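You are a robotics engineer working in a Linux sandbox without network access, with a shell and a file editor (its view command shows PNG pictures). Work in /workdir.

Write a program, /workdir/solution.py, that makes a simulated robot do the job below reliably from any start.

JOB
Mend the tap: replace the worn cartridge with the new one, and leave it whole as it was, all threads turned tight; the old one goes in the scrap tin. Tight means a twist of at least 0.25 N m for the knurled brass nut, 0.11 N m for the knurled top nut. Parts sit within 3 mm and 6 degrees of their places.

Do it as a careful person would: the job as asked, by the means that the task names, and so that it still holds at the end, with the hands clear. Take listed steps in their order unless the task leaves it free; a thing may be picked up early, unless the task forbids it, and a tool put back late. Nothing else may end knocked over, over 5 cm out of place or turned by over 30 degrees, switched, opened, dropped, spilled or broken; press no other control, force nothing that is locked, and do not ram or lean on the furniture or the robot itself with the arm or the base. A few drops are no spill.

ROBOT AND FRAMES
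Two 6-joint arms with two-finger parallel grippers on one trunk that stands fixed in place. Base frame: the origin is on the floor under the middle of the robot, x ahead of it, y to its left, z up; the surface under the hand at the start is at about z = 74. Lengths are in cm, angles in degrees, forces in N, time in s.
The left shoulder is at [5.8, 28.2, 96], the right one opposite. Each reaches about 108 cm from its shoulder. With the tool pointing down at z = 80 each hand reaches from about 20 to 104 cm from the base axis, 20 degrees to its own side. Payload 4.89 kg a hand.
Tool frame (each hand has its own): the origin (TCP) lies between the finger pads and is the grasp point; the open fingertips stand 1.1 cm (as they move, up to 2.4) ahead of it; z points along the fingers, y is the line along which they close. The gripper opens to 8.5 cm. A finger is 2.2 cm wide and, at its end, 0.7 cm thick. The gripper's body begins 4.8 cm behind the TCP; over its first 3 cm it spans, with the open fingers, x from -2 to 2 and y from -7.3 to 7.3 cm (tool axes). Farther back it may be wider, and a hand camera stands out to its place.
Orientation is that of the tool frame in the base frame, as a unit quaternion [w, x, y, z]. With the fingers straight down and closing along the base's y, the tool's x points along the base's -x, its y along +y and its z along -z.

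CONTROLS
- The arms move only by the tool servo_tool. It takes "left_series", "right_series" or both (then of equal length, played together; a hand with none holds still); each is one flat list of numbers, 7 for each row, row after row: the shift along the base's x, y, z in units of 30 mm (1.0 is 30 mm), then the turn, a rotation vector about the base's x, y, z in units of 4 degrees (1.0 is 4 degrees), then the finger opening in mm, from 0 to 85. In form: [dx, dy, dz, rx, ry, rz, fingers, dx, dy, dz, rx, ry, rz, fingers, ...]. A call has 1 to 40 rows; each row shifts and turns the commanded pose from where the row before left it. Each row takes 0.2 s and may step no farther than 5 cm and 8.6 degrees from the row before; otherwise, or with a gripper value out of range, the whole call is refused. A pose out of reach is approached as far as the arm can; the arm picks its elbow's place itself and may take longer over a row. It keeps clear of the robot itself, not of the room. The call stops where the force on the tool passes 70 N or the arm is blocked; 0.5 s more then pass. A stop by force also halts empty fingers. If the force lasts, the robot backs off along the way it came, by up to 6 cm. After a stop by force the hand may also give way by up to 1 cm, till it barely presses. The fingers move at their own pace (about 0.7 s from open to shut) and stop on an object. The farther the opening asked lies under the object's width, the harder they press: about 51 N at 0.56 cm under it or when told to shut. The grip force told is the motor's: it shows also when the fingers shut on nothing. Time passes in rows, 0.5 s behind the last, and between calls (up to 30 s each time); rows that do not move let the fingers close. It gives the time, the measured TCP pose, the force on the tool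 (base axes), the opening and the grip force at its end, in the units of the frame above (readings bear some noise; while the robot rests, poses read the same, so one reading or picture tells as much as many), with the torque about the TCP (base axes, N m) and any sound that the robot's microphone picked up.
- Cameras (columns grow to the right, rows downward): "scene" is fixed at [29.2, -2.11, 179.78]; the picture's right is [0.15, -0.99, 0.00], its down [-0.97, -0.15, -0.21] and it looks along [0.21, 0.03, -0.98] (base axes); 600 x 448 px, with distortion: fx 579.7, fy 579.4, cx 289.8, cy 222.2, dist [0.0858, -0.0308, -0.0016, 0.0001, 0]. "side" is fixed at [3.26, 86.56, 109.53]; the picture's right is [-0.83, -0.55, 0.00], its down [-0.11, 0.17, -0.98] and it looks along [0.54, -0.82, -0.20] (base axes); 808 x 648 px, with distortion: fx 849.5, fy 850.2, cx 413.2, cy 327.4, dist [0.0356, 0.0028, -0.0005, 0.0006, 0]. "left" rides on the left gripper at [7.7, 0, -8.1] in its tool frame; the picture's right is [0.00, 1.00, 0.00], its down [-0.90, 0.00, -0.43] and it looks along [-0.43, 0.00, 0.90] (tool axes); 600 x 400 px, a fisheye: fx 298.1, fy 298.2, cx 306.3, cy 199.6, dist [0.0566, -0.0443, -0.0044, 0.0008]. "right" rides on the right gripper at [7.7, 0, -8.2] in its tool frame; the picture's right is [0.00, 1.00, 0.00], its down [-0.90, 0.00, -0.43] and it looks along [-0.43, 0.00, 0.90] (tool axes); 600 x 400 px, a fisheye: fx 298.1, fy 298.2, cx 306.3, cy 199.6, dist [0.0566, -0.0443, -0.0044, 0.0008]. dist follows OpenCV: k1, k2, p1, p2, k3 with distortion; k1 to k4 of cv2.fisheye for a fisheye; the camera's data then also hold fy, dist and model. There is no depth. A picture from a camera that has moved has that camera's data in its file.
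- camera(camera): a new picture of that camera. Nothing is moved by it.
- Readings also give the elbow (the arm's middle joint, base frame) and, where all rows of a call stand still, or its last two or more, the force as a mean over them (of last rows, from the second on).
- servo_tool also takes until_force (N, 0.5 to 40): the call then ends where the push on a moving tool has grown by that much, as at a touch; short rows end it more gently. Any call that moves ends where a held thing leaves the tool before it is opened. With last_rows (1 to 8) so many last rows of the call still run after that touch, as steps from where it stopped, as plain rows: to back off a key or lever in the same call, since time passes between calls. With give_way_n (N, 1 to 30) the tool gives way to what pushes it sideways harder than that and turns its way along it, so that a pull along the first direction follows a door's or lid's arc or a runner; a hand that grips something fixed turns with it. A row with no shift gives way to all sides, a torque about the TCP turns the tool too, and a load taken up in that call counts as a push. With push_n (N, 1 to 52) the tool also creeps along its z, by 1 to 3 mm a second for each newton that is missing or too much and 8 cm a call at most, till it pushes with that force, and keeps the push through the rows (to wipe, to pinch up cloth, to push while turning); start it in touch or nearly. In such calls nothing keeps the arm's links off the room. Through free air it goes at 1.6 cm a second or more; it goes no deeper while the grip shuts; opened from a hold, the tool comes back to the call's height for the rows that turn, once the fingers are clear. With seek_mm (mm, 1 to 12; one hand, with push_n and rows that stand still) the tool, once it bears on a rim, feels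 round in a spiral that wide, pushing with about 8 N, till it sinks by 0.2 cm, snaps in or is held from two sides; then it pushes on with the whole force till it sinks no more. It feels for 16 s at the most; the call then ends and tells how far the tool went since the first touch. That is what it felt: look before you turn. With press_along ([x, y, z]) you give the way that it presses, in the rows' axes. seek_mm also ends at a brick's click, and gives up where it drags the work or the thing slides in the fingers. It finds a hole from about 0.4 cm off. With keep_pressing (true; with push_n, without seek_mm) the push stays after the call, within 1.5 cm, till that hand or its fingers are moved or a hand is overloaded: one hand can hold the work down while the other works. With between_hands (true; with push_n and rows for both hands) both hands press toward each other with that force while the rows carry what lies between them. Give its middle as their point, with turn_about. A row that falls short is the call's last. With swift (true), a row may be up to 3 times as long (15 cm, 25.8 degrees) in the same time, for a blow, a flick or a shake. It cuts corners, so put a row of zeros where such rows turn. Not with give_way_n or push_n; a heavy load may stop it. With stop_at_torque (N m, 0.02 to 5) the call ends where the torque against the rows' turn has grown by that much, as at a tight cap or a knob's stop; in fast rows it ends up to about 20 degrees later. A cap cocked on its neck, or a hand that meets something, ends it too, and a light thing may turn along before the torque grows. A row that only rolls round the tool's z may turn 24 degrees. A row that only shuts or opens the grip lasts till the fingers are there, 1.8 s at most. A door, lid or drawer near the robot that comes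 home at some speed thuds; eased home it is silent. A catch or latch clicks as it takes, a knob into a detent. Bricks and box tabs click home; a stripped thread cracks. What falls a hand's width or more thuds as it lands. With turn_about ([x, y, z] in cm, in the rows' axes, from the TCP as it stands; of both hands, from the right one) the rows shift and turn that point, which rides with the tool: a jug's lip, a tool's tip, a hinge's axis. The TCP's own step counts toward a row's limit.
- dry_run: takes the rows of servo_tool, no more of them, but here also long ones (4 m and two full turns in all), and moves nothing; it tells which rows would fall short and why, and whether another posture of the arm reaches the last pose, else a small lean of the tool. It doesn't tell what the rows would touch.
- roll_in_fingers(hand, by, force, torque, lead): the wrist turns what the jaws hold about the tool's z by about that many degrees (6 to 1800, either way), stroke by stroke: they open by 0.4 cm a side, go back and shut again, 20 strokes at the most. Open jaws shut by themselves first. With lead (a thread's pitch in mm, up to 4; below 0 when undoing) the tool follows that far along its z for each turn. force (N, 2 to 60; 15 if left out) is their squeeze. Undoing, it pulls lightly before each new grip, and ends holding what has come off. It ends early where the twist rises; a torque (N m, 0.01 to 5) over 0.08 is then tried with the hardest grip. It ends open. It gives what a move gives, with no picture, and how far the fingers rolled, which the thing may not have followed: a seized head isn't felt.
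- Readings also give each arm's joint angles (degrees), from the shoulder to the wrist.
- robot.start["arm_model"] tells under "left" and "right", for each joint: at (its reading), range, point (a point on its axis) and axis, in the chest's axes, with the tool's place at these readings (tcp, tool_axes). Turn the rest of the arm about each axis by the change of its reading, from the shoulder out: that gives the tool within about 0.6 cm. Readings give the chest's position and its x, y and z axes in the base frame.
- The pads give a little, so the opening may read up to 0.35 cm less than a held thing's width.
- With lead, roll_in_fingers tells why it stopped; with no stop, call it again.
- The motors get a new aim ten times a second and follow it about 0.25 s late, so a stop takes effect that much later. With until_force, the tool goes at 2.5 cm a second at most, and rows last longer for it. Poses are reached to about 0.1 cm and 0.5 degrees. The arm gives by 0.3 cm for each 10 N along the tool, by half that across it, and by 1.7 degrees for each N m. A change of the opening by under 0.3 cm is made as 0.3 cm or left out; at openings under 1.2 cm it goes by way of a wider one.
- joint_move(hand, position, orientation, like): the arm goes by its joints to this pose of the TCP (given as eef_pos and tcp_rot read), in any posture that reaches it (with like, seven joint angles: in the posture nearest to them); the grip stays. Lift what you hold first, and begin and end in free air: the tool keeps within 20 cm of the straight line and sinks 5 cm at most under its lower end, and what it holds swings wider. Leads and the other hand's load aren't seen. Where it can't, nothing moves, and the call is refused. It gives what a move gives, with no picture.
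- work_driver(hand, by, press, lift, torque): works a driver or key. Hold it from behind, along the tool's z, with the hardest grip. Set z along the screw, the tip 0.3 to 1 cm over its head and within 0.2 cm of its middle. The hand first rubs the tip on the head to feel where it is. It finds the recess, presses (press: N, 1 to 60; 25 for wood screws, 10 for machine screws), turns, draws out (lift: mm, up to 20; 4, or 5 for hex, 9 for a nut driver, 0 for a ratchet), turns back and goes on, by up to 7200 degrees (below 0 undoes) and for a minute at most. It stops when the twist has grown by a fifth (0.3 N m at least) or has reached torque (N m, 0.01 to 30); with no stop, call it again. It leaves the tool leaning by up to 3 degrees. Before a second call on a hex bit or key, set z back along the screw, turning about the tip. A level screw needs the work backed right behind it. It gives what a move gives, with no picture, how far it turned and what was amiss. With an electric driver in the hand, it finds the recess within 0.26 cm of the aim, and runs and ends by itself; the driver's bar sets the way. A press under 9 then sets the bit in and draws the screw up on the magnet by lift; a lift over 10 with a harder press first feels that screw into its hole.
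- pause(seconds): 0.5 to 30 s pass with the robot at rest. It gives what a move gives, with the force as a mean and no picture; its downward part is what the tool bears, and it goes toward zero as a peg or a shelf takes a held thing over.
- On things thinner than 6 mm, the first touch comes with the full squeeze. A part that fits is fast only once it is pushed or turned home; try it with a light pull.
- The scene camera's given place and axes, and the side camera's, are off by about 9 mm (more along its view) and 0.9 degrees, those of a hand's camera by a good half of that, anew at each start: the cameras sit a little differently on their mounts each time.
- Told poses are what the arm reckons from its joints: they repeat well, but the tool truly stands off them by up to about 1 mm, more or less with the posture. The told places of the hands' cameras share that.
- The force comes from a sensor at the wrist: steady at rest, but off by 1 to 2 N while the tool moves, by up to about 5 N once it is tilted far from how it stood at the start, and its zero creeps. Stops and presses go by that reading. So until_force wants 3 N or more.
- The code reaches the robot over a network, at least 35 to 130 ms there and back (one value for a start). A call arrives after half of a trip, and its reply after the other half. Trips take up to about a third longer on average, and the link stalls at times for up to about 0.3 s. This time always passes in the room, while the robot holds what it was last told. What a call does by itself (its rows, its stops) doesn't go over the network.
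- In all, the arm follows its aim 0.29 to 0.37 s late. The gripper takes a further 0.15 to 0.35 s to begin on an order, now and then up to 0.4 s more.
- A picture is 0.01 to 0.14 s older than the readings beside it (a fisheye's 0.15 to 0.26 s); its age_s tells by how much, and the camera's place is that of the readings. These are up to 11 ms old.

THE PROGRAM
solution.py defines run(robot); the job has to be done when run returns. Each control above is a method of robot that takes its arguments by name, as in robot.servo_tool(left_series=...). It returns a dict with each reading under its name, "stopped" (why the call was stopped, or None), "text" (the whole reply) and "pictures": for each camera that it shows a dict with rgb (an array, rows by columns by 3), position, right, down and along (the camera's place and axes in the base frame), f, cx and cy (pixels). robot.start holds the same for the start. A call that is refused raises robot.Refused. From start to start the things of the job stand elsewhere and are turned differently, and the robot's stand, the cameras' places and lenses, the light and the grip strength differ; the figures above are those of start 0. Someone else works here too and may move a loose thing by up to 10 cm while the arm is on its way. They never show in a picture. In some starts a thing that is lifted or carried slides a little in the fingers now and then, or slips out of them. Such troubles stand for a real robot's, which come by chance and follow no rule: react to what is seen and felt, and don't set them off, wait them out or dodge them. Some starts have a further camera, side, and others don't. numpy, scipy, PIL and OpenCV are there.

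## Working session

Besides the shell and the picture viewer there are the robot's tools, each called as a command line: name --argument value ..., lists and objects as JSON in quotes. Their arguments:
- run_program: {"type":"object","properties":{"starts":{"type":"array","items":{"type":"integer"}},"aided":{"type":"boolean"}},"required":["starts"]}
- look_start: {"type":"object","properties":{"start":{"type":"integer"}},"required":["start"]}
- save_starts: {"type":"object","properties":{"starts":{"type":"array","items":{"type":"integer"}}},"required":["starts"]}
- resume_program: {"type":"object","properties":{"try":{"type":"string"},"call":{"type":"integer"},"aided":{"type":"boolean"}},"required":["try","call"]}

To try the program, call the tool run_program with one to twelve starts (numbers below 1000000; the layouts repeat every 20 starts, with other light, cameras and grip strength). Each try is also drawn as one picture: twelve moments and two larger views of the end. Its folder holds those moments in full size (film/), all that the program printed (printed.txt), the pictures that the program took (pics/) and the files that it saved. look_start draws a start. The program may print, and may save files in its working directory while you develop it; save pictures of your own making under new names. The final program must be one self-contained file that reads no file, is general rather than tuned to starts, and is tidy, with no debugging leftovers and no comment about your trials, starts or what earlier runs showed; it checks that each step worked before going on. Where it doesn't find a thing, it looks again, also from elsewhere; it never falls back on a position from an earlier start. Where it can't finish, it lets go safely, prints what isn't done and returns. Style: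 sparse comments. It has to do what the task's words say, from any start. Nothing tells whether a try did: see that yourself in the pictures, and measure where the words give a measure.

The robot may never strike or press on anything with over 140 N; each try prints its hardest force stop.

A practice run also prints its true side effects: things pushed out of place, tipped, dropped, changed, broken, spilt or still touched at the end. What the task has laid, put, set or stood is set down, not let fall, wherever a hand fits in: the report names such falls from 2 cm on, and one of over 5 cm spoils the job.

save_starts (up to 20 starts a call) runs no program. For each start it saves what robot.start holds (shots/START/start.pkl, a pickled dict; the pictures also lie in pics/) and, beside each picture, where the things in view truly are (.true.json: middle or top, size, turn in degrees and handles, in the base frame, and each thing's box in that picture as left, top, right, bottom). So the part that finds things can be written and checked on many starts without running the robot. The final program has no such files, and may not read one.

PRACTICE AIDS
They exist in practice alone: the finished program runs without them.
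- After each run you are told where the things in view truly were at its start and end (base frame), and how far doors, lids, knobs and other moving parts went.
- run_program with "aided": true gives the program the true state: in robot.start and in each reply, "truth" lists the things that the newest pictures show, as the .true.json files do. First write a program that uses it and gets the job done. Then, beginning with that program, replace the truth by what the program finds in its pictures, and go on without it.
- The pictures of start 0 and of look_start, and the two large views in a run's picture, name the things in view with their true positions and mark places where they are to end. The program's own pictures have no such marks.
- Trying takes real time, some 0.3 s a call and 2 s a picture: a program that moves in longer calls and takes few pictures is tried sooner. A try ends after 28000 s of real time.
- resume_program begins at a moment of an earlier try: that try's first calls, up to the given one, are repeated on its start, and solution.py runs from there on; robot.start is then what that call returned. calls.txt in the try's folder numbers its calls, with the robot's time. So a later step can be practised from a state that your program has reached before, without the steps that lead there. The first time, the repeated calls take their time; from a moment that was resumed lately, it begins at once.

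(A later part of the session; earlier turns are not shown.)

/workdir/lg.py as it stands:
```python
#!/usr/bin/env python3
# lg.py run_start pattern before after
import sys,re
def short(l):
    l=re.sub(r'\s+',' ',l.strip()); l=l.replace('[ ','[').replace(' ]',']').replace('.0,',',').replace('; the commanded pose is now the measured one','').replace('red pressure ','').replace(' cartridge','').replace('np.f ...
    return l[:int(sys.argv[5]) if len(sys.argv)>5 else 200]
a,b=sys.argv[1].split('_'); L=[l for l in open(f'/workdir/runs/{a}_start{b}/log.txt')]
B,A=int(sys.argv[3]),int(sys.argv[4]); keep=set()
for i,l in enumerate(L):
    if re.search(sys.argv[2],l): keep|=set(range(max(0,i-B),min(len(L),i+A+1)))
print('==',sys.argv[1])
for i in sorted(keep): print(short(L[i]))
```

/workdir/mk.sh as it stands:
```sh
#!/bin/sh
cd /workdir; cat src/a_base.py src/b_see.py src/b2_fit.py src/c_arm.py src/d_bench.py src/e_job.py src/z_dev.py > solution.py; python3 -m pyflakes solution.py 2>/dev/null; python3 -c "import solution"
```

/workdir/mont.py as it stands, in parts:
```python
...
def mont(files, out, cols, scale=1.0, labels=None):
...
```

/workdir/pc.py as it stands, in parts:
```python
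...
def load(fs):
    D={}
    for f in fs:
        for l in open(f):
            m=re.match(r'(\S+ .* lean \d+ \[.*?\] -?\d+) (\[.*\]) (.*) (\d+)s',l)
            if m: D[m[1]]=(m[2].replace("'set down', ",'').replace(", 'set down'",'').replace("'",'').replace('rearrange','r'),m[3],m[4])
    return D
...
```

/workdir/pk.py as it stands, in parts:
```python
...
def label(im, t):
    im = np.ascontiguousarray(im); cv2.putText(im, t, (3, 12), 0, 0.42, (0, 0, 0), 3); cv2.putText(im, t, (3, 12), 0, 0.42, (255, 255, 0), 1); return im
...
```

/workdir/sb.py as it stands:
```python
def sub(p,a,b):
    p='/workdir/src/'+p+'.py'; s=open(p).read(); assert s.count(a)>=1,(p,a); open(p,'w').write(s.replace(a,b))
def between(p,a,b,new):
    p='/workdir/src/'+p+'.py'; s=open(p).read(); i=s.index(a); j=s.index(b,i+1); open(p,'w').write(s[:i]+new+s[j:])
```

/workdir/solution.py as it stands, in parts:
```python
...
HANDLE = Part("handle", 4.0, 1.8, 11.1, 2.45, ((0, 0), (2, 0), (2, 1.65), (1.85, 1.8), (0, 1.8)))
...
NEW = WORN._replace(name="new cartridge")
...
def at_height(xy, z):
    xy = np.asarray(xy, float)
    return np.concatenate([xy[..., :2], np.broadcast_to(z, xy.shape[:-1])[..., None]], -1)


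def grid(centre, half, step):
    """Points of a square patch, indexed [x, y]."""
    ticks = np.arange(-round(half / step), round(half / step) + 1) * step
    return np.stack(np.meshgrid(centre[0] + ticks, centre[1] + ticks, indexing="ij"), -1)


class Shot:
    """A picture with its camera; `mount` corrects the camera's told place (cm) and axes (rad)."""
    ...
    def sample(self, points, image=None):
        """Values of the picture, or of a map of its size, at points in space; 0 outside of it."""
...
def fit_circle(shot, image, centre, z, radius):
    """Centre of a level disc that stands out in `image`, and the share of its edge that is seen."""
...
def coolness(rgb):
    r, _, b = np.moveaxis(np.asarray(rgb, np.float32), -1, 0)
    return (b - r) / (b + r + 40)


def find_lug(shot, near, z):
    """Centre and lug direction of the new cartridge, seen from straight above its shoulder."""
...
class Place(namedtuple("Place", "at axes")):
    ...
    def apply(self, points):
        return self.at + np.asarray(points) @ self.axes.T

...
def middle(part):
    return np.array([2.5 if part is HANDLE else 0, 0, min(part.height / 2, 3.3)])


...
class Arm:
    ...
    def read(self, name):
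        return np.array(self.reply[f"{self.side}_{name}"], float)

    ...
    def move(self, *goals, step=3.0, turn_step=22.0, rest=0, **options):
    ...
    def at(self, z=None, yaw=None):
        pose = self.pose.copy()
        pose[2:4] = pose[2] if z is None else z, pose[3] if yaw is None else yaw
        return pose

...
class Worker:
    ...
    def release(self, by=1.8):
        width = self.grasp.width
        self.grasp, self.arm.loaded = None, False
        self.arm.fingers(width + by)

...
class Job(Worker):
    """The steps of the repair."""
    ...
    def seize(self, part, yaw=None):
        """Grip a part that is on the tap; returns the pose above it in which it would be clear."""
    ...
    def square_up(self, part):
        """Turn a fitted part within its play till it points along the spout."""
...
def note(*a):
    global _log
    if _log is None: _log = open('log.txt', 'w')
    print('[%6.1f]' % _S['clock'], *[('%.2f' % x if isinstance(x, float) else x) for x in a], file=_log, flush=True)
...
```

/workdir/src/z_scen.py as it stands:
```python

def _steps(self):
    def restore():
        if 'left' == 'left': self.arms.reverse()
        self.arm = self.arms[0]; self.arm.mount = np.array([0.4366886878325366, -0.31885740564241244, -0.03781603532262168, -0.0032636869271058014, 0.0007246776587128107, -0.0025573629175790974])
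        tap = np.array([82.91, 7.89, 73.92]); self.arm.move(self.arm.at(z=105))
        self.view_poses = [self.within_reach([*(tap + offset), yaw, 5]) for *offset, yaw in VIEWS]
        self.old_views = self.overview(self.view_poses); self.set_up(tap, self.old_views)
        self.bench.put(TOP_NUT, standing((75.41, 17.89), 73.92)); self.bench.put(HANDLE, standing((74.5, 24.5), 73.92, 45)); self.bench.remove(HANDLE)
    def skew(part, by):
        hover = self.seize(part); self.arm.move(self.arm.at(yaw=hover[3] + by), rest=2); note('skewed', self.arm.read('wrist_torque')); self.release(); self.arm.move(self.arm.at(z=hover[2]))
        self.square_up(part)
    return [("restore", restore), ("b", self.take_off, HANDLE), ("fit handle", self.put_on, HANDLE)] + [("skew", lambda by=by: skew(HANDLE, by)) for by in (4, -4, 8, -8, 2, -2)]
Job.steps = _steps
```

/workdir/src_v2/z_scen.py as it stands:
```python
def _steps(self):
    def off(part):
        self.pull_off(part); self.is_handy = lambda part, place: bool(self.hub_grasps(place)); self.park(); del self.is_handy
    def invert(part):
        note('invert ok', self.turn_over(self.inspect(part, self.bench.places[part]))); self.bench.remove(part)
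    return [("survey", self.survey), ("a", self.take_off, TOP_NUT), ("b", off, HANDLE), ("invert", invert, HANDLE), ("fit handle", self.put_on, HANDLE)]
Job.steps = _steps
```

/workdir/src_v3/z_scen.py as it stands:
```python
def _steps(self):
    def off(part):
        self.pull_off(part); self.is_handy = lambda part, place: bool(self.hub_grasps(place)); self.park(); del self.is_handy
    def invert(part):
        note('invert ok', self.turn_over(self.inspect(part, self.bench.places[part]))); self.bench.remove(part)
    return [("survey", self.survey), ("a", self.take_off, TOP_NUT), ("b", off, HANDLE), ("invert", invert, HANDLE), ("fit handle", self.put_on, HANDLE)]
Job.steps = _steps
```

```bash
cd /workdir && python3 lg.py 032_305 'topple|inspect|turn |skewed|handle\(|SETBACK|rearrange|flip|!!|ease' 0 0 190
```

```text
== 032_305
[193.1] pic 000_overview [68.92 23.92 111.93 -0.21 5.04] new(92.8, -0.7, 78.6, 143, 0) handle(76.7, 27.1, 75.5, 45, 90) dome(83, 8, 83.3, -90, 0) top nut(75.5, 18, 74.8, -31, 0) worn(82.9, 8
[230.1] inspect handle [76.27 26.27 73.92] (([73.75, 25.41, 75.94]), ([0.71, -0.7 , -0.03]), (45.54228581486292)) 0.45
[250.5] inspect handle [76.12 26.54 73.92] (([73.76, 25.41, 75.92]), ([0.72, -0.7 , -0.02]), (45.80365096160663)) 0.45
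[264.2] topple [73.76 25.41 75.92] [0.72 -0.7 -0.02] [76.12 23.1 79.27 0. 0.] [-2.57 2.52 0.]
[272.2] pic 016_close_looks_handle [74.37 31.39 83.82 -89.72 20.11] handle(74.5, 29.6, 74.9, 120, 0)
[282.7] inspect handle [74.33 28.31 73.92] (([71.57, 27.9 , 73.92]), ([0.01, 0.01, 1.]), (30.15122705463344)) 0.57
[309.1] pic 024_gripped_handle [71.65 27.92 76.38 -122.36 0.28] handle(74.5, 29.6, 74.9, 120, 1)
[317.6] pic 025_slide [82.94 7.9 92.17 28.02 -0.06] handle(79.7, 7.9, 90.7, -89, 0)
[321.8] ease handle 0 0 0 -0.03
[325.2] pic 026_after_handle [82.96 7.86 92.1 28.02 -0.03] handle(79.7, 7.9, 85.8, -90, 4)
[326.8] turn handle [82.84 7.87 85.02] -178.46 0.45 False
[336.9] skewed [-0.02 0.02 -0.07]
[341.0] pic 028_read_turn_handle [86.79 11.61 89.96 30.02 -0.17] handle(79.8, 7.8, 85.9, -88, 3)
[341.0] turn handle [82.89 7.89 85.02] -178.04 0.45 False
[351.3] skewed [-0.06 -0.19 0.02]
[355.5] pic 029_read_turn_handle [86.8 11.58 90. 30.27 -0.11] handle(79.7, 8, 85.8, -90, 4)
[355.5] turn handle [82.88 7.87 85.02] 179.40 0.44 False
[363.6] skewed [0.29 0.02 -0.5]
[367.8] pic 030_read_turn_handle [86.83 11.57 89.92 29.91 -0.14] handle(79.8, 7.7, 85.9, -85, 1)
[367.8] turn handle [82.94 7.89 85.02] -177.19 0.43 False
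[381.0] pic 031_read_turn_handle [86.84 11.56 89.97 30.13 -0.06] handle(79.7, 7.9, 85.8, -90, 4)
[381.0] turn handle [82.88 7.83 85.02] 179.94 0.44 False
[389.0] skewed [0.13 -0.01 0.18]
[393.6] pic 032_read_turn_handle [86.86 11.57 89.94 30.02 -0.22] handle(79.7, 8.1, 85.9, -91, 4)
[393.6] turn handle [82.9 7.94 85.02] -179.63 0.44 False
[403.9] skewed [-0.06 -0.09 0.02]
[408.1] pic 033_read_turn_handle [86.79 11.56 90.02 30.02 0.27] handle(79.7, 7.9, 85.8, -90, 4)
[408.1] turn handle [82.86 7.85 85.02] -178.75 0.41 False
[418.4] skewed [-0.02 0.01 0.13]
[422.7] pic 034_read_turn_handle [86.85 11.67 89.94 29.91 -0.06] handle(79.7, 8, 85.8, -90, 5)
[422.7] turn handle [82.88 7.94 85.02] -178.71 0.42 False
```

```bash
cd /workdir && python3 pk.py 3 1.6 crop=180,0,430,260 032_305/027 032_305/028 032_305/029 032_305/030 032_305/031 032_305/032
```

```text
(no output)
```

View /workdir/v/m.png

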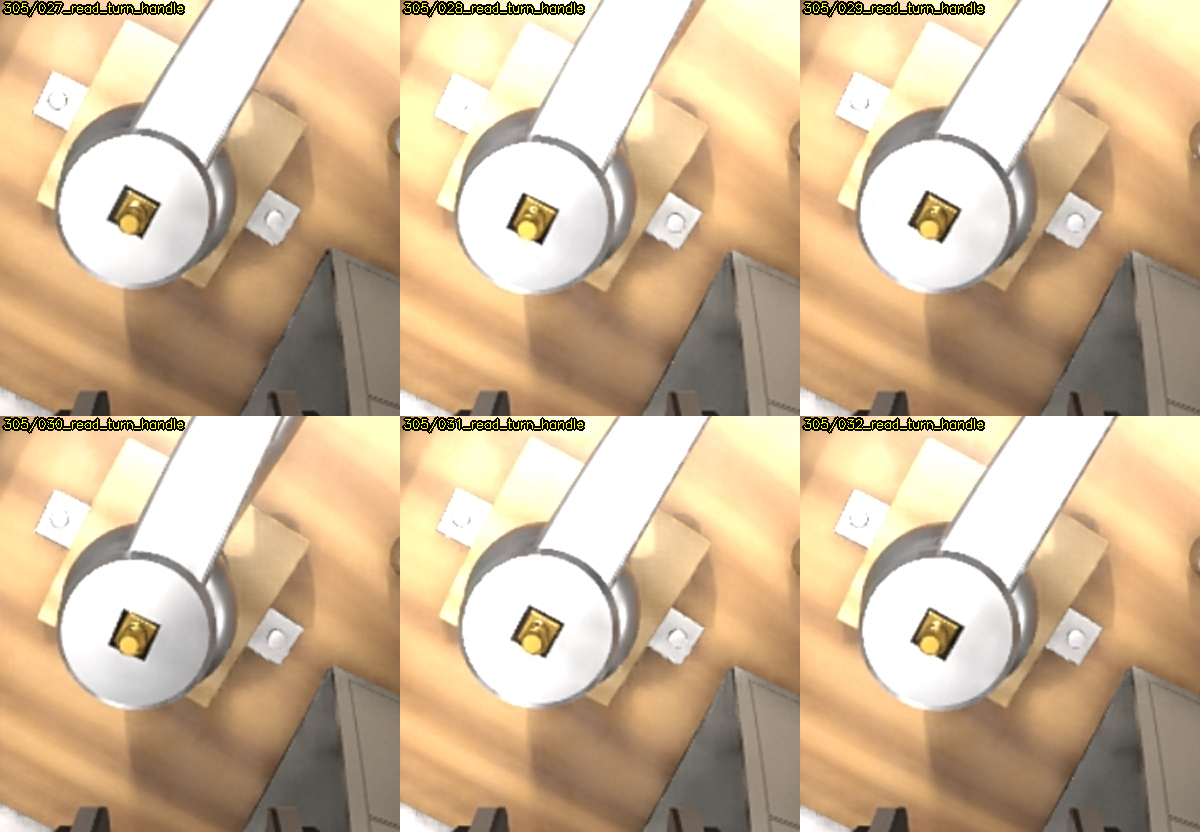

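```bash
cd /workdir && python3 - <<'E'
from sb import sub
sub('e_job','top = known.apply(middle(part) * [1, 0, 0] + [0, 0, part.height])','top = known.apply([6.5, 0, 5] if part is HANDLE else [0, 0, part.height])')
sub('z_scen','(4, -4, 8, -8, 2, -2)','(5, -5, 8, -10, 3, -3, -12, 6)')
E
./mk.sh; cat src/z_scen.py >> solution.py; python3 -c "import solution"
```

```text
(no output)
```

resume_program --try "030_start305" --call 129 --aided true

```text
start 305: the program ran to its end; ended at 482 s after 173 calls; force stops 0; side effects: none; picture: runs/033_start305/film.png
truly, at the start (base frame, cm): new cartridge middle [92.8, -0.7, 78.6], turned 143.0 degrees; chrome handle middle [79.8, 8.0, 86.0], turned -90.0 degrees; chrome dome middle [83.0, 8.0, 83.3], turned -90.0 degrees; knurled top nut middle [83.0, 8.0, 87.7], turned -90.0 degrees; scrap tin top [77.0, -9.5, 74.4], turned -90.0 degrees; leaflet middle [86.8, 39.3, 88.3], turned -82.0 degrees; teal mailer left front ear middle [72.1, -30.5, 74.1], turned to -0.0 degrees (shut 90.0, open 0.0)
truly, at the end (base frame, cm): new cartridge middle [92.8, -0.7, 78.6], turned 143.0 degrees; chrome handle middle [79.7, 8.0, 85.8], turned -90.0 degrees; chrome dome middle [83.0, 8.0, 83.3], turned -90.0 degrees; knurled top nut middle [75.5, 18.0, 74.8], turned -31.0 degrees; worn cartridge middle [82.9, 8.0, 83.1], turned -90.0 degrees; scrap tin top [77.0, -9.5, 74.4], turned -90.0 degrees; scrap tin middle [77.0, -9.5, 75.4], turned -90.0 degrees; leaflet middle [86.8, 39.3, 88.3], turned -82.0 degrees; wall lamp plug middle [99.8, 41.2, 112.2], turned -90.0 degrees; teal mailer left inner wall middle [80.6, -23.2, 74.1], turned to 0.0 degrees (shut 90.0, open 0.0); teal mailer left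 wall top middle [80.6, -26.4, 74.1], turned to 0.0 degrees (shut 90.0, open 0.0)
truly, parts that move: teal mailer left front ear turns from 90 (shut) to 0 (open) degrees: -0 at the start, -0 to -0 on the way, -0 at the end; teal mailer left inner wall turns from 90 (shut) to 0 (open) degrees: 0 at the start, 0 to 0 on the way, 0 at the end; teal mailer left wall top turns from 90 (shut) to 0 (open) degrees: 0 at the start, 0 to 0 on the way, 0 at the end; teal mailer left outer wall turns from 90 (shut) to 0 (open) degrees: -0 at the start, -0 to -0 on the way, -0 at the end; teal mailer left back ear turns from 90 (shut) to 0 (open) degrees: 0 at the start, 0 to 0 on the way, 0 at the end; teal mailer left lid wing turns from 90 (shut) to 0 (open) degrees: 0 at the start, 0 to 0 on the way, 0 at the end
The tap is mended.
```

```bash
cd /workdir && python3 lg.py 033_305 'topple|turn |skewed|handle\(|SETBACK|rearrange|flip|!!|ease' 0 0 190
```

```text
== 033_305
[193.1] pic 000_overview [68.92 23.92 111.93 -0.21 5.04] new(92.8, -0.7, 78.6, 143, 0) handle(76.7, 27.1, 75.5, 45, 90) dome(83, 8, 83.3, -90, 0) top nut(75.5, 18, 74.8, -31, 0) worn(82.9, 8
[262.8] topple [73.75 25.42 75.92] [0.71 -0.7 -0.02] [76.11 23.11 79.24 0. 0.] [-2.57 2.52 0.]
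[270.8] pic 016_close_looks_handle [74.32 31.38 83.94 -89.93 20.11] handle(74.6, 29.5, 74.9, 120, 0)
[316.8] pic 025_slide [82.88 7.85 92.14 28.24 -0.06] handle(79.7, 7.9, 90.7, -89, 0)
[321.3] ease handle 0 0 0 0.01
[323.8] pic 026_after_handle [82.93 7.86 92.12 28.02 -0.11] handle(79.7, 7.9, 85.8, -90, 5)
[325.4] turn handle [82.98 7.87 85.02] -179.94 0.39 False
[333.2] skewed [-0.08 0.03 -0.08]
[337.3] pic 028_read_turn_handle [82.83 11.54 93.18 30.13 0.17] handle(79.8, 7.8, 85.9, -87, 2)
[337.3] turn handle [82.9 7.88 85.02] -176.63 0.46 False
[352.0] pic 029_read_turn_handle [82.82 11.6 93.26 30.13 -0.28] handle(79.7, 8, 85.8, -90, 5)
[352.0] turn handle [83.03 7.94 85.02] -179.56 0.39 False
[360.1] skewed [-0.02 -0.01 0.08]
[364.5] pic 030_read_turn_handle [82.82 11.56 93.16 29.8 -0.47] handle(79.7, 8, 85.8, -90, 4)
[364.5] turn handle [83.03 7.94 85.02] -179.93 0.39 False
[372.3] skewed [0.26 0.16 -0.38]
[376.3] pic 031_read_turn_handle [82.81 11.57 93.13 29.66 -0.28] handle(79.8, 7.7, 85.9, -85, 1)
[376.3] turn handle [82.94 7.91 85.02] -174.54 0.46 False
[388.6] pic 032_read_turn_handle [82.8 11.59 93.12 30.02 -0.28] handle(79.7, 7.9, 85.8, -90, 5)
[388.6] turn handle [82.99 7.88 85.02] 179.91 0.39 False
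[397.8] skewed [0.21 -0.04 0.4]
[402.4] pic 033_read_turn_handle [82.87 11.55 93.09 30.13 0.11] handle(79.7, 8.1, 85.9, -92, 3)
[402.4] turn handle [82.92 7.94 85.02] 179.56 0.45 False
[411.5] skewed [-0.11 -0.13 0.02]
[415.6] pic 034_read_turn_handle [82.86 11.59 93.15 30.02 0.08] handle(79.7, 7.9, 85.8, -90, 4)
[415.6] turn handle [82.91 7.87 85.02] -179.55 0.42 False
[425.8] skewed [-0.01 -0.06 0.09]
[430.1] pic 035_read_turn_handle [82.79 11.67 93.24 29.91 -0.11] handle(79.7, 8, 85.8, -90, 5)
[430.1] turn handle [83.05 7.97 85.02] -179.83 0.39 False
[438.6] skewed [-0.02 -0.06 0.59]
[443.0] pic 036_read_turn_handle [82.87 11.67 93.14 29.8 -0.19] handle(79.8, 8.2, 85.9, -94, 2)
[443.0] turn handle [82.91 7.94 85.02] 177.44 0.46 False
[457.3] pic 037_read_turn_handle [82.79 11.61 93.2 30.13 0.22] handle(79.7, 8, 85.8, -90, 5)
[457.3] turn handle [83.03 7.99 85.02] -179.66 0.39 False
[465.3] skewed [0.06 0.02 -0.09]
[469.4] pic 038_read_turn_handle [82.85 11.61 93.18 30.13 0.03] handle(79.8, 7.7, 85.9, -86, 2)
[469.4] turn handle [82.92 7.88 85.02] -175.64 0.46 False
[481.6] pic 039_read_turn_handle [82.87 11.62 93.11 29.8 0.] handle(79.7, 8, 85.8, -90, 5)
[481.6] turn handle [83.02 7.94 85.02] -179.73 0.39 False
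```

```bash
cd /workdir && cat > src/z_scen.py <<'E'

_steps0 = Job.steps
def _steps(self):
    def skew(part, by):
        hover = self.seize(part); self.arm.move(self.arm.at(yaw=hover[3] + by), rest=2); note('skewed', by, self.arm.read('wrist_torque')); self.release(); self.arm.move(self.arm.at(z=hover[2]))
        self.square_up(part)
    S = _steps0(self); k = [s[0] for s in S].index('fit the new cartridge') + 1
    return S[:k] + [("skew", lambda by=by: skew(NEW, by)) for by in (6, -7)] + S[k:]
Job.steps = _steps
E
./mk.sh; cat src/z_scen.py >> solution.py; python3 -c "import solution"
```

```text
(no output)
```

run_program --starts '[308,309,310,311]' --aided true

```text
start 308: the program ran to its end; ended at 1025 s after 629 calls; force stops 0; side effects: none; picture: runs/034_start308/film.png
truly, at the start (base frame, cm): new cartridge middle [59.9, 14.5, 78.6], turned 66.0 degrees; chrome handle middle [64.7, 8.0, 86.0], turned -90.0 degrees; chrome dome middle [68.0, 8.0, 83.3], turned -90.0 degrees; knurled top nut middle [68.0, 8.0, 87.7], turned -90.0 degrees; scrap tin top [62.0, -9.5, 74.4], turned -90.0 degrees; teal mailer left front ear middle [57.1, -30.5, 74.1], turned to -0.0 degrees (shut 90.0, open 0.0); scrap tin middle [62.0, -9.5, 75.4], turned -90.0 degrees; teal mailer left inner wall middle [65.6, -23.2, 74.1], turned to 0.0 degrees (shut 90.0, open 0.0); teal mailer left wall top middle [65.6, -26.4, 74.1], turned to 0.0 degrees (shut 90.0, open 0.0); wall lamp plug middle [84.7, 41.2, 112.2], turned -90.0 degrees; teal mailer left outer wall middle [65.6, -29.7, 74.1], turned to -0.0 degrees (shut 90.0, open 0.0); teal mailer front wall middle [57.0, -42.0, 74.1], turned to 0.0 degrees (shut 90.0, open 0.0); leaflet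 middle [76.7, 39.8, 88.3], turned -92.0 degrees; wall lamp cord middle [84.5, 34.6, 134.3]; teal mailer left back ear middle [74.1, -30.5, 74.1], turned to 0.0 degrees (shut 90.0, open 0.0); teal mailer middle [65.6, -42.0, 74.1], turned -90.0 degrees
truly, at the end (base frame, cm): new cartridge middle [67.9, 8.0, 83.1], turned -91.0 degrees; chrome handle middle [64.8, 8.1, 86.0], turned -91.0 degrees; chrome dome middle [68.0, 8.0, 83.3], turned -95.0 degrees; knurled top nut middle [68.0, 8.0, 87.7], turned -30.0 degrees; worn cartridge middle [61.9, -9.6, 79.0], turned -75.0 degrees; scrap tin top [62.0, -9.5, 74.4], turned -90.0 degrees; scrap tin middle [62.0, -9.5, 75.4], turned -90.0 degrees; teal mailer left inner wall middle [65.6, -23.2, 74.1], turned to 0.0 degrees (shut 90.0, open 0.0); teal mailer left wall top middle [65.6, -26.4, 74.1], turned to 0.0 degrees (shut 90.0, open 0.0); teal mailer left outer wall middle [65.6, -29.7, 74.1], turned to -0.0 degrees (shut 90.0, open 0.0); teal mailer left front ear middle [57.1, -30.5, 74.1], turned to -0.0 degrees (shut 90.0, open 0.0); teal mailer left back ear middle [74.1, -30.5, 74.1], turned to 0.0 degrees (shut 90.0, open 0.0)
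truly, parts that move: teal mailer left front ear turns from 90 (shut) to 0 (open) degrees: -0 at the start, -0 to -0 on the way, -0 at the end; teal mailer left inner wall turns from 90 (shut) to 0 (open) degrees: 0 at the start, 0 to 0 on the way, 0 at the end; teal mailer left wall top turns from 90 (shut) to 0 (open) degrees: 0 at the start, 0 to 0 on the way, 0 at the end; teal mailer left outer wall turns from 90 (shut) to 0 (open) degrees: -0 at the start, -0 to -0 on the way, -0 at the end; teal mailer front wall turns from 90 (shut) to 0 (open) degrees: 0 at the start, 0 to 0 on the way, 0 at the end; teal mailer left back ear turns from 90 (shut) to 0 (open) degrees: 0 at the start, 0 to 0 on the way, 0 at the end; teal mailer left lid wing turns from 90 (shut) to 0 (open) degrees: 0 at the start, 0 to 0 on the way, 0 at the end; teal mailer back wall turns from 90 (shut) to 0 (open) degrees: -0 at the start, -0 to -0 on the way, -0 at the end
trying again: the top nut is not in the fingers as it should be
The tap is mended.

start 309: the program ran to its end; ended at 1076 s after 649 calls; force stops 0; side effects: none; picture: runs/034_start309/film.png
truly, at the start (base frame, cm): new cartridge middle [76.1, 15.1, 78.6], turned 72.0 degrees; chrome handle middle [79.8, 8.0, 86.0], turned -90.0 degrees; chrome dome middle [83.0, 8.0, 83.3], turned -90.0 degrees; knurled top nut middle [83.0, 8.0, 87.7], turned -90.0 degrees; scrap tin top [77.0, -9.5, 74.4], turned -90.0 degrees; teal mailer left front ear middle [72.1, -30.5, 74.1], turned to -0.0 degrees (shut 90.0, open 0.0); teal mailer left wall top middle [80.6, -26.4, 74.1], turned to 0.0 degrees (shut 90.0, open 0.0); teal mailer left outer wall middle [80.6, -29.7, 74.1], turned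 to -0.0 degrees (shut 90.0, open 0.0); teal mailer left inner wall middle [80.6, -23.2, 74.1], turned to 0.0 degrees (shut 90.0, open 0.0); teal mailer front wall middle [72.0, -42.0, 74.1], turned to 0.0 degrees (shut 90.0, open 0.0); teal mailer middle [80.6, -42.0, 74.1], turned -90.0 degrees; scrap tin middle [77.0, -9.5, 75.4], turned -90.0 degrees; teal mailer left back ear middle [89.1, -30.5, 74.1], turned to 0.0 degrees (shut 90.0, open 0.0); teal mailer back wall middle [89.2, -42.0, 74.1], turned to -0.0 degrees (shut 90.0, open 0.0); teal mailer right front ear middle [72.1, -53.5, 74.1], turned to -0.0 degrees (shut 90.0, open 0.0); leaflet middle [90.5, 39.0, 88.3], turned -92.0 degrees
truly, at the end (base frame, cm): new cartridge middle [82.8, 7.9, 83.1], turned -92.0 degrees; chrome handle middle [79.8, 8.1, 86.0], turned -92.0 degrees; chrome dome middle [83.0, 8.0, 83.3], turned -90.0 degrees; knurled top nut middle [83.0, 8.0, 87.7], turned 0.0 degrees; worn cartridge middle [76.0, -9.6, 79.0], turned -75.0 degrees; scrap tin top [77.0, -9.5, 74.4], turned -90.0 degrees; scrap tin middle [77.0, -9.5, 75.4], turned -90.0 degrees; teal mailer left inner wall middle [80.6, -23.2, 74.1], turned to 0.0 degrees (shut 90.0, open 0.0); teal mailer left wall top middle [80.6, -26.4, 74.1], turned to 0.0 degrees (shut 90.0, open 0.0); teal mailer left outer wall middle [80.6, -29.7, 74.1], turned to -0.0 degrees (shut 90.0, open 0.0); teal mailer left front ear middle [72.1, -30.5, 74.1], turned to -0.0 degrees (shut 90.0, open 0.0)
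truly, parts that move: teal mailer left front ear turns from 90 (shut) to 0 (open) degrees: -0 at the start, -0 to -0 on the way, -0 at the end; teal mailer left wall top turns from 90 (shut) to 0 (open) degrees: 0 at the start, 0 to 0 on the way, 0 at the end; teal mailer left outer wall turns from 90 (shut) to 0 (open) degrees: -0 at the start, -0 to -0 on the way, -0 at the end; teal mailer left inner wall turns from 90 (shut) to 0 (open) degrees: 0 at the start, 0 to 0 on the way, 0 at the end; teal mailer front wall turns from 90 (shut) to 0 (open) degrees: 0 at the start, 0 to 0 on the way, 0 at the end; teal mailer left back ear turns from 90 (shut) to 0 (open) degrees: 0 at the start, 0 to 0 on the way, 0 at the end; teal mailer back wall turns from 90 (shut) to 0 (open) degrees: -0 at the start, -0 to -0 on the way, -0 at the end; teal mailer right front ear turns from 90 (shut) to 0 (open) degrees: -0 at the start, -0 to -0 on the way, -0 at the end
trying again: the top nut is not in the fingers as it should be
The tap is mended.

start 310: the program ran to its end; ended at 1094 s after 639 calls; force stops 0; side effects: none; picture: runs/034_start310/film.png
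truly, at the start (base frame, cm): new cartridge middle [61.7, 23.2, 78.6], turned 131.0 degrees; chrome handle middle [69.8, 13.0, 86.0], turned -90.0 degrees; chrome dome middle [73.0, 13.0, 83.3], turned -90.0 degrees; knurled top nut middle [73.0, 13.0, 87.7], turned -90.0 degrees; scrap tin top [67.0, -4.5, 74.4], turned -90.0 degrees; leaflet middle [77.8, 44.1, 88.3], turned -96.0 degrees; scrap tin middle [67.0, -4.5, 75.4], turned -90.0 degrees; teal mailer left front ear middle [62.1, -25.5, 74.1], turned to -0.0 degrees (shut 90.0, open 0.0); teal mailer left inner wall middle [70.6, -18.2, 74.1], turned to 0.0 degrees (shut 90.0, open 0.0); teal mailer left wall top middle [70.6, -21.4, 74.1], turned to 0.0 degrees (shut 90.0, open 0.0); teal mailer left outer wall middle [70.6, -24.7, 74.1], turned to -0.0 degrees (shut 90.0, open 0.0); wall lamp plug middle [89.8, 46.2, 112.2], turned -90.0 degrees; teal mailer front wall middle [62.0, -37.0, 74.1], turned to 0.0 degrees (shut 90.0, open 0.0); teal mailer left back ear middle [79.1, -25.5, 74.1], turned to 0.0 degrees (shut 90.0, open 0.0); teal mailer middle [70.6, -37.0, 74.1], turned -90.0 degrees
truly, at the end (base frame, cm): new cartridge middle [72.8, 13.0, 83.1], turned -91.0 degrees; chrome handle middle [69.8, 13.1, 86.0], turned -91.0 degrees; chrome dome middle [73.0, 13.0, 83.3], turned -90.0 degrees; knurled top nut middle [73.0, 13.0, 87.7], turned -8.0 degrees; worn cartridge middle [66.9, -4.6, 79.0], turned -74.0 degrees; scrap tin top [67.0, -4.5, 74.4], turned -90.0 degrees; scrap tin middle [67.0, -4.5, 75.4], turned -90.0 degrees; teal mailer left inner wall middle [70.6, -18.2, 74.1], turned to 0.0 degrees (shut 90.0, open 0.0); teal mailer left wall top middle [70.6, -21.4, 74.1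], turned to 0.0 degrees (shut 90.0, open 0.0); teal mailer left outer wall middle [70.6, -24.7, 74.1], turned to -0.0 degrees (shut 90.0, open 0.0); teal mailer left front ear middle [62.1, -25.5, 74.1], turned to -0.0 degrees (shut 90.0, open 0.0); teal mailer left back ear middle [79.1, -25.5, 74.1], turned to 0.0 degrees (shut 90.0, open 0.0)
truly, parts that move: teal mailer left front ear turns from 90 (shut) to 0 (open) degrees: -0 at the start, -0 to -0 on the way, -0 at the end; teal mailer left inner wall turns from 90 (shut) to 0 (open) degrees: 0 at the start, 0 to 0 on the way, 0 at the end; teal mailer left wall top turns from 90 (shut) to 0 (open) degrees: 0 at the start, 0 to 0 on the way, 0 at the end; teal mailer left outer wall turns from 90 (shut) to 0 (open) degrees: -0 at the start, -0 to -0 on the way, -0 at the end; teal mailer front wall turns from 90 (shut) to 0 (open) degrees: 0 at the start, 0 to 0 on the way, 0 at the end; teal mailer left back ear turns from 90 (shut) to 0 (open) degrees: 0 at the start, 0 to 0 on the way, 0 at the end; teal mailer left lid wing turns from 90 (shut) to 0 (open) degrees: 0 at the start, 0 to 0 on the way, 0 at the end; teal mailer back wall turns from 90 (shut) to 0 (open) degrees: -0 at the start, -0 to -0 on the way, -0 at the end
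The tap is mended.

start 311: the program ran to its end; ended at 1009 s after 588 calls; force stops 0; side effects: none; picture: runs/034_start311/film.png
truly, at the start (base frame, cm): new cartridge middle [74.5, 7.3, 78.6], turned 160.0 degrees; chrome handle middle [79.8, 3.0, 86.0], turned -90.0 degrees; chrome dome middle [83.0, 3.0, 83.3], turned -90.0 degrees; knurled top nut middle [83.0, 3.0, 87.7], turned -90.0 degrees; scrap tin top [77.0, -14.5, 74.4], turned -90.0 degrees; leaflet middle [87.3, 33.8, 88.3], turned -101.0 degrees; teal mailer left front ear middle [72.1, -35.5, 74.1], turned to -0.0 degrees (shut 90.0, open 0.0); scrap tin middle [77.0, -14.5, 75.4], turned -90.0 degrees; teal mailer left inner wall middle [80.6, -28.2, 74.1], turned to 0.0 degrees (shut 90.0, open 0.0); teal mailer left wall top middle [80.6, -31.4, 74.1], turned to 0.0 degrees (shut 90.0, open 0.0); teal mailer left outer wall middle [80.6, -34.7, 74.1], turned to -0.0 degrees (shut 90.0, open 0.0); wall lamp plug middle [99.8, 36.2, 112.2], turned -90.0 degrees; teal mailer front wall middle [72.0, -47.0, 74.1], turned to 0.0 degrees (shut 90.0, open 0.0)
truly, at the end (base frame, cm): new cartridge middle [82.8, 3.0, 83.1], turned -91.0 degrees; chrome handle middle [79.8, 3.0, 86.0], turned -91.0 degrees; chrome dome middle [83.0, 3.0, 83.3], turned -89.0 degrees; knurled top nut middle [83.0, 3.0, 87.7], turned -66.0 degrees; worn cartridge middle [76.1, -13.7, 79.0], turned -74.0 degrees; scrap tin top [77.0, -14.5, 74.4], turned -90.0 degrees; scrap tin middle [77.0, -14.5, 75.4], turned -90.0 degrees; teal mailer left inner wall middle [80.6, -28.2, 74.1], turned to 0.0 degrees (shut 90.0, open 0.0); teal mailer left wall top middle [80.6, -31.4,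 74.1], turned to 0.0 degrees (shut 90.0, open 0.0); teal mailer left front ear middle [72.1, -35.5, 74.1], turned to -0.0 degrees (shut 90.0, open 0.0); teal mailer left outer wall middle [80.6, -34.7, 74.1], turned to -0.0 degrees (shut 90.0, open 0.0)
truly, parts that move: teal mailer left front ear turns from 90 (shut) to 0 (open) degrees: -0 at the start, -0 to -0 on the way, -0 at the end; teal mailer left inner wall turns from 90 (shut) to 0 (open) degrees: 0 at the start, 0 to 0 on the way, 0 at the end; teal mailer left wall top turns from 90 (shut) to 0 (open) degrees: 0 at the start, 0 to 0 on the way, 0 at the end; teal mailer left outer wall turns from 90 (shut) to 0 (open) degrees: -0 at the start, -0 to -0 on the way, -0 at the end; teal mailer front wall turns from 90 (shut) to 0 (open) degrees: 0 at the start, 0 to 0 on the way, 0 at the end; teal mailer left back ear turns from 90 (shut) to 0 (open) degrees: 0 at the start, 0 to 0 on the way, 0 at the end; teal mailer left lid wing turns from 90 (shut) to 0 (open) degrees: 0 at the start, 0 to 0 on the way, 0 at the end; teal mailer back wall turns from 90 (shut) to 0 (open) degrees: -0 at the start, -0 to -0 on the way, -0 at the end
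The tap is mended.
```

```bash
cd /workdir && for s in 308 309 310 311; do python3 lg.py 034_$s 'turn |skewed|read_turn.*\(|SETBACK|!!' 0 0 150; done
```

```text
== 034_308
[210.2] !! ['heard: pop'] [67.96 7.98 86.35 14.82 0.04] 5.45 [0.7 -0.3 -0.4]
[412.9] turn new [59.68 14.54 74.] 0.00 0.63 (([59.71, 14.53]), (-23.70068882001533))
[462.6] turn new [68.04 8.07 78.5] 180.00 0.57 (([68.02, 8.01]), (178.34491252432827))
[473.0] skewed 6 [0.01 0.07 -0.13]
[477.2] pic 065_read_turn_new [74.41 11.63 90.89 29.66 -0.14] new(67.9, 8, 83.2, -85, 1)
[477.2] turn new [68.1 8. 78.5] 180.00 0.55 (([68.03, 7.99]), (-174.82399873480114))
[490.9] pic 066_read_turn_new [74.4 11.65 90.79 29.8 -0.14] new(67.9, 8, 83.2, -90, 0)
[490.9] turn new [68.08 8.03 78.5] 180.00 0.54 (([68. , 7.99]), (179.65230522989407))
[501.3] skewed -7 [0.06 0.1 0.19]
[505.6] pic 067_read_turn_new [74.36 11.63 90.88 29.66 0.19] new(67.9, 8, 83.2, -97, 1)
[505.6] turn new [68.04 7.93 78.5] 180.00 0.55 (([68.02, 7.99]), (174.40106468985516))
[520.1] pic 068_read_turn_new [74.42 11.66 90.82 29.8 -0.14] new(67.9, 8, 83.2, -91, 0)
[520.1] turn new [67.99 7.89 78.5] 180.00 0.54 (([67.99, 7.95]), (179.76852426642165))
[724.9] !! ['heard: snap'] [68.01 8. 87.16 14.7 0.21] 2.88 [-4.62 -3.83 27.66]
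[726.9] !! stopped in row 2 (right hand): the held thing left the tool [] [67.95 7.91 87.53 15.06 -0.34] 2.92 [0.3 -1.2 -0.2]
[764.8] turn handle [68.13 8. 85.1] 178.70 0.39 False
[783.3] SETBACK the top nut is not in the fingers as it should be
== 034_309
[215.4] !! ['heard: pop'] [83.05 7.97 86.29 15.06 -0.33] 5.44 [-0.4 -0.4 -0.6]
[426.9] turn new [75.95 15.18 73.97] 0.00 0.49 (([75.95, 15.19]), (-16.937130923136692))
[481.0] turn new [83.05 8.04 78.47] 180.00 0.51 None
[488.1] turn new [83.06 7.98 78.47] 180.00 0.57 (([83.02, 7.95]), (179.15413459034903))
[501.4] skewed 6 [0.05 -0.03 -0.19]
[507.6] pic 067_read_turn_new [79.44 14.44 90.84 120.41 -0.23] new(82.9, 8, 83.2, -85, 1)
[507.6] turn new [83.02 8.05 78.47] 180.00 0.45 None
[514.6] turn new [83.05 7.98 78.47] 180.00 0.56 (([83.02, 7.95]), (-174.58248386026946))
[533.4] pic 069_read_turn_new [79.39 14.44 90.82 119.9 -0.] new(82.9, 8, 83.2, -90, 1)
[533.4] turn new [83.01 8.04 78.47] 180.00 0.45 None
[540.5] turn new [83.04 7.98 78.47] 180.00 0.60 (([82.99, 7.95]), (179.25443390605426))
[553.8] skewed -7 [0.18 -0.04 0.25]
[560.3] pic 071_read_turn_new [79.4 14.43 90.86 119.84 0.2] new(82.9, 8, 83.2, -97, 1)
[560.3] turn new [83.04 8. 78.47] 180.00 0.46 None
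[567.4] turn new [83.01 7.91 78.47] 180.00 0.57 (([83. , 7.92]), (174.8602417898785))
[586.9] pic 073_read_turn_new [79.38 14.35 90.81 120.1 0.2] new(82.9, 7.9, 83.2, -92, 0)
[586.9] turn new [83.05 7.99 78.47] 180.00 0.44 None
[593.9] turn new [83. 7.91 78.47] 180.00 0.59 (([82.99, 7.93]), (179.4050809061921))
[792.8] !! ['heard: snap'] [82.96 7.98 87.12 105.28 -0.27] 2.88 [-5.97 1.18 27.18]
[794.1] !! stopped in row 1 (left hand): the held thing left the tool [] [83.04 8. 87.17 105.21 -0.16] 2.96 [0. -0.9 1.3]
[837.5] turn handle [82.96 7.99 85.07] 177.90 0.44 False
[857.1] SETBACK the top nut is not in the fingers as it should be
== 034_310
[211.1] !! ['heard: pop'] [73.09 12.99 86.33 14.95 0.03] 5.44 [-0.1 0.6 -1.4]
[423.2] turn new [61.66 23.02 74.01] 0.00 0.57 (([61.67, 23.02]), (41.82348741617815))
[481.6] turn new [73.09 12.98 78.51] 180.00 0.55 None
[483.8] turn new [73.09 13. 78.51] 180.00 0.54 (([73.02, 12.97]), (179.98017592233674))
[496.4] skewed 6 [-0.13 -0.11 -0.18]
[502.6] pic 066_read_turn_new [76.79 6.6 90.95 -59.75 0.1] new(72.9, 13, 83.2, -85, 1)
[502.6] turn new [73.1 12.95 78.51] 180.00 0.54 None
[504.8] turn new [73.08 12.95 78.51] 180.00 0.54 None
[512.1] turn new [73.08 12.98 78.51] 180.00 0.55 (([73.04, 12.97]), (-175.4007269484448))
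[531.7] pic 069_read_turn_new [76.7 6.57 91.04 -60.26 -0.02] new(72.9, 13, 83.2, -90, 1)
[531.7] turn new [73.08 13.03 78.51] 180.00 0.56 None
[533.8] turn new [73.05 12.98 78.51] 180.00 0.53 None
[541.1] turn new [73.07 13. 78.51] 180.00 0.53 None
[554.3] skewed -7 [-0.09 0.1 0.23]
[559.8] pic 072_read_turn_new [76.74 6.55 90.97 -60. -0.3] new(72.9, 13, 83.2, -96, 1)
[559.8] turn new [73.04 12.94 78.51] 180.00 0.51 (([73.01, 12.96]), (173.65381338138502))
[577.3] pic 073_read_turn_new [76.79 6.55 90.98 -60.1 0.16] new(72.9, 13, 83.2, -90, 1)
[577.3] turn new [73.08 12.93 78.51] 180.00 0.54 None
[579.4] turn new [73.04 12.9 78.51] 180.00 0.56 None
[586.7] turn new [73.07 12.93 78.51] 180.00 0.54 None
[834.6] !! ['heard: snap'] [73.07 13. 87.07 15.17 0.47] 3.52 [-4.42 -2.57 28.09]
[838.2] !! stopped in row 1 (right hand): the held thing left the tool [] [72.99 12.94 87.58 14.82 -0.36] 3.01 [-0.7 0.2 -1.5]
[946.5] turn handle [73.15 13.02 85.11] 178.02 0.44 False
== 034_311
[216.7] !! ['heard: pop'] [83.05 2.93 86.42 14.82 -0.23] 5.43 [-0.2 0.7 -0.5]
[434.1] turn new [74.55 7.09 74.03] 0.00 0.62 (([74.55, 7.09]), (69.47514223654423))
[498.3] turn new [83.18 2.97 78.53] 180.00 0.56 None
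[506.5] turn new [83.16 2.97 78.53] 180.00 0.57 (([83.07, 2.97]), (-179.25441097422754))
[519.9] skewed 6 [0.06 0.11 -0.24]
[527.2] pic 066_read_turn_new [76.64 6.72 90.91 149.87 -0.25] new(82.9, 3, 83.2, -84, 1)
[527.2] turn new [83.17 3.01 78.53] 180.00 0.57 (([83.07, 3.]), (-173.8823627013967))
[548.7] pic 067_read_turn_new [76.59 6.76 90.99 149.98 -0.33] new(82.9, 3, 83.2, -90, 1)
[548.7] turn new [83.15 3. 78.53] 180.00 0.55 (([83.06, 2.98]), (-179.74390260574432))
[560.4] skewed -7 [0.14 0.07 0.32]
[568.0] pic 068_read_turn_new [76.63 6.79 90.92 149.87 -0.11] new(82.9, 3, 83.2, -96, 1)
[568.0] turn new [83.13 3.01 78.53] 180.00 0.56 (([83.05, 3.]), (173.40580530416514))
[588.9] pic 069_read_turn_new [76.61 6.72 90.94 150.09 0.03] new(82.9, 3, 83.2, -91, 1)
[588.9] turn new [83.16 3.01 78.53] 180.00 0.56 (([83.08, 3.]), (178.82213247223206))
[819.4] !! ['heard: snap'] [83.1 2.99 87.16 105.27 0.03] 2.93 [-4.02 2.47 27.92]
[822.6] !! stopped in row 2 (left hand): the held thing left the tool [] [83.09 2.98 87.87 105.11 -0.] 2.77 [1.2 -1. -2.7]
[870.0] turn handle [83.12 2.94 85.13] 179.87 0.38 False
```

```bash
cd /workdir && python3 lg.py 034_308 'SETBACK' 5 16 170; python3 lg.py 034_309 'SETBACK' 5 16 170; cat > t_lg.py <<'E'
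import glob, pk
from solution import *
ims=[]
for f in sorted(glob.glob('runs/034*/*read_turn_new.pk')):
    P=pk.load(f); s=Shot(P,P['mount']); t=[t for t in P['truth'] if t['name']=='new cartridge']
    if not t or t[0]['centre'][2]<82: continue
    t=t[0]; c=np.array(t['centre'][:2])+[0.1,0]
    centre,share=fit_circle(s,coolness(s.rgb),c,82.8,1.75); r=find_lug(s,c,82.8)
    ims.append(pk.label(np.clip(s.sample(at_height(grid(c,2.6,0.026),82.8)),0,255).astype(np.uint8),'%s %.2f %s'%(f[14:21],share,r and round(r[1]))))
pk.mont(ims[::2][:18],6)
E
python3 t_lg.py
```

```text
== 034_308
[772.7] find_tin [62. -9.51] 0.00 0.96
[772.7] still worn 0.39
[772.7] still top nut 0.44
[777.2] pic 101_take_top [76.98 -1.51 83.06 30.16 0.08]
[777.2] see top nut [76.99 -1.57 74.] -60.00 0.63
[783.3] SETBACK the top nut is not in the fingers as it should be
[791.8] pic 102_overview [53.62 23.27 112.06 0.1 5.16] top nut(80.9, 3.2, 74.8, -146, 0)
[794.2] pic 103_overview [53.61 5.22 112.01 -0.01 5.16]
[796.6] pic 104_overview [59.65 -8.7 110.01 -0.01 5.16]
[796.6] find_leaflet [77.25 39.74] -2.00 0.56
[796.6] find_wall [97.5 21.49] 0.00 0.39
[796.6] find_tin [62. -9.51] 0.00 0.93
[796.6] still worn 0.34
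[796.6] suspect top nut [81. 2.99] 0.90 [80.85 3.09 74.39] 9.22 0.52
[796.6] suspect top nut [77.25 -1.51] 0.19 [78.56 -3.11 74.94] 74.13 0.24
[796.6] suspect top nut [98.75 -28.51] 0.11 [99.86 -28.38 75.23] 97.40 0.30
[796.6] suspect top nut [84.75 -29.01] 0.10 [85.35 -28.31 77.46] 113.59 0.39
[796.6] suspect top nut [75.5 -29.01] 0.09 [76.49 -27.6 75.97] 105.53 0.45
[796.6] suspect top nut [70.25 -25.76] 0.09 [72.81 -26.42 74.25] 108.08 0.40
[804.4] pic 105_close_looks_top [79.13 0.41 83.94 -119.77 -19.78]
[809.0] pic 106_close_looks_top [77.56 2.99 83.98 0.11 20.04]
[811.8] pic 107_close_looks_top [79.07 0.42 83.95 59.98 20.38]
== 034_309
[845.0] find_tin [77.01 -9.5] 0.00 0.92
[845.0] still worn 0.41
[845.0] still top nut 0.54
[849.1] pic 107_take_top [77.05 0.08 82.95 59.9 -0.26]
[849.1] see top nut [77.11 -0.05 73.97] -90.00 0.63
[857.1] SETBACK the top nut is not in the fingers as it should be
[864.7] pic 108_overview [68.86 23.92 111.94 0.22 5.16] top nut(74.4, 5.3, 74.8, -9, 0)
[867.0] pic 109_overview [68.8 5.89 111.98 0.22 5.16]
[869.3] pic 110_overview [74.3 -7.7 109.94 0.36 6.77]
[869.3] find_leaflet [90.76 39.] -1.75 0.58
[869.3] find_wall [112.51 21.5] 0.00 0.42
[869.3] find_tin [77.01 -9.5] 0.00 0.92
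[869.3] still worn 0.43
[869.3] suspect top nut [74.51 5.25] 0.93 [74.72 5.37 74.1] 12.84 0.45
[869.3] suspect top nut [80.01 -9.] 0.22 [84.45 -7.24 73.59] 110.70 0.41
[869.3] suspect top nut [66.51 10.75] 0.18 [66.59 4.93 73.6] 94.96 0.50
[869.3] suspect top nut [66.51 15.25] 0.18 [66.59 13.66 73.11] 95.59 0.46
[869.3] suspect top nut [70.51 18.25] 0.17 [68.89 22. 74.3] 98.28 0.43
[869.3] suspect top nut [70.51 14.25] 0.17 [68.67 14.55 75.19] 87.72 0.36
[877.0] pic 111_close_looks_top [72.97 2.73 83.86 -119.7 -19.81]
[882.8] pic 112_close_looks_top [69.57 2.51 82.4 30.04 40.24]
[885.6] pic 113_close_looks_top [74.66 2.31 83.95 90.21 20.54]
```

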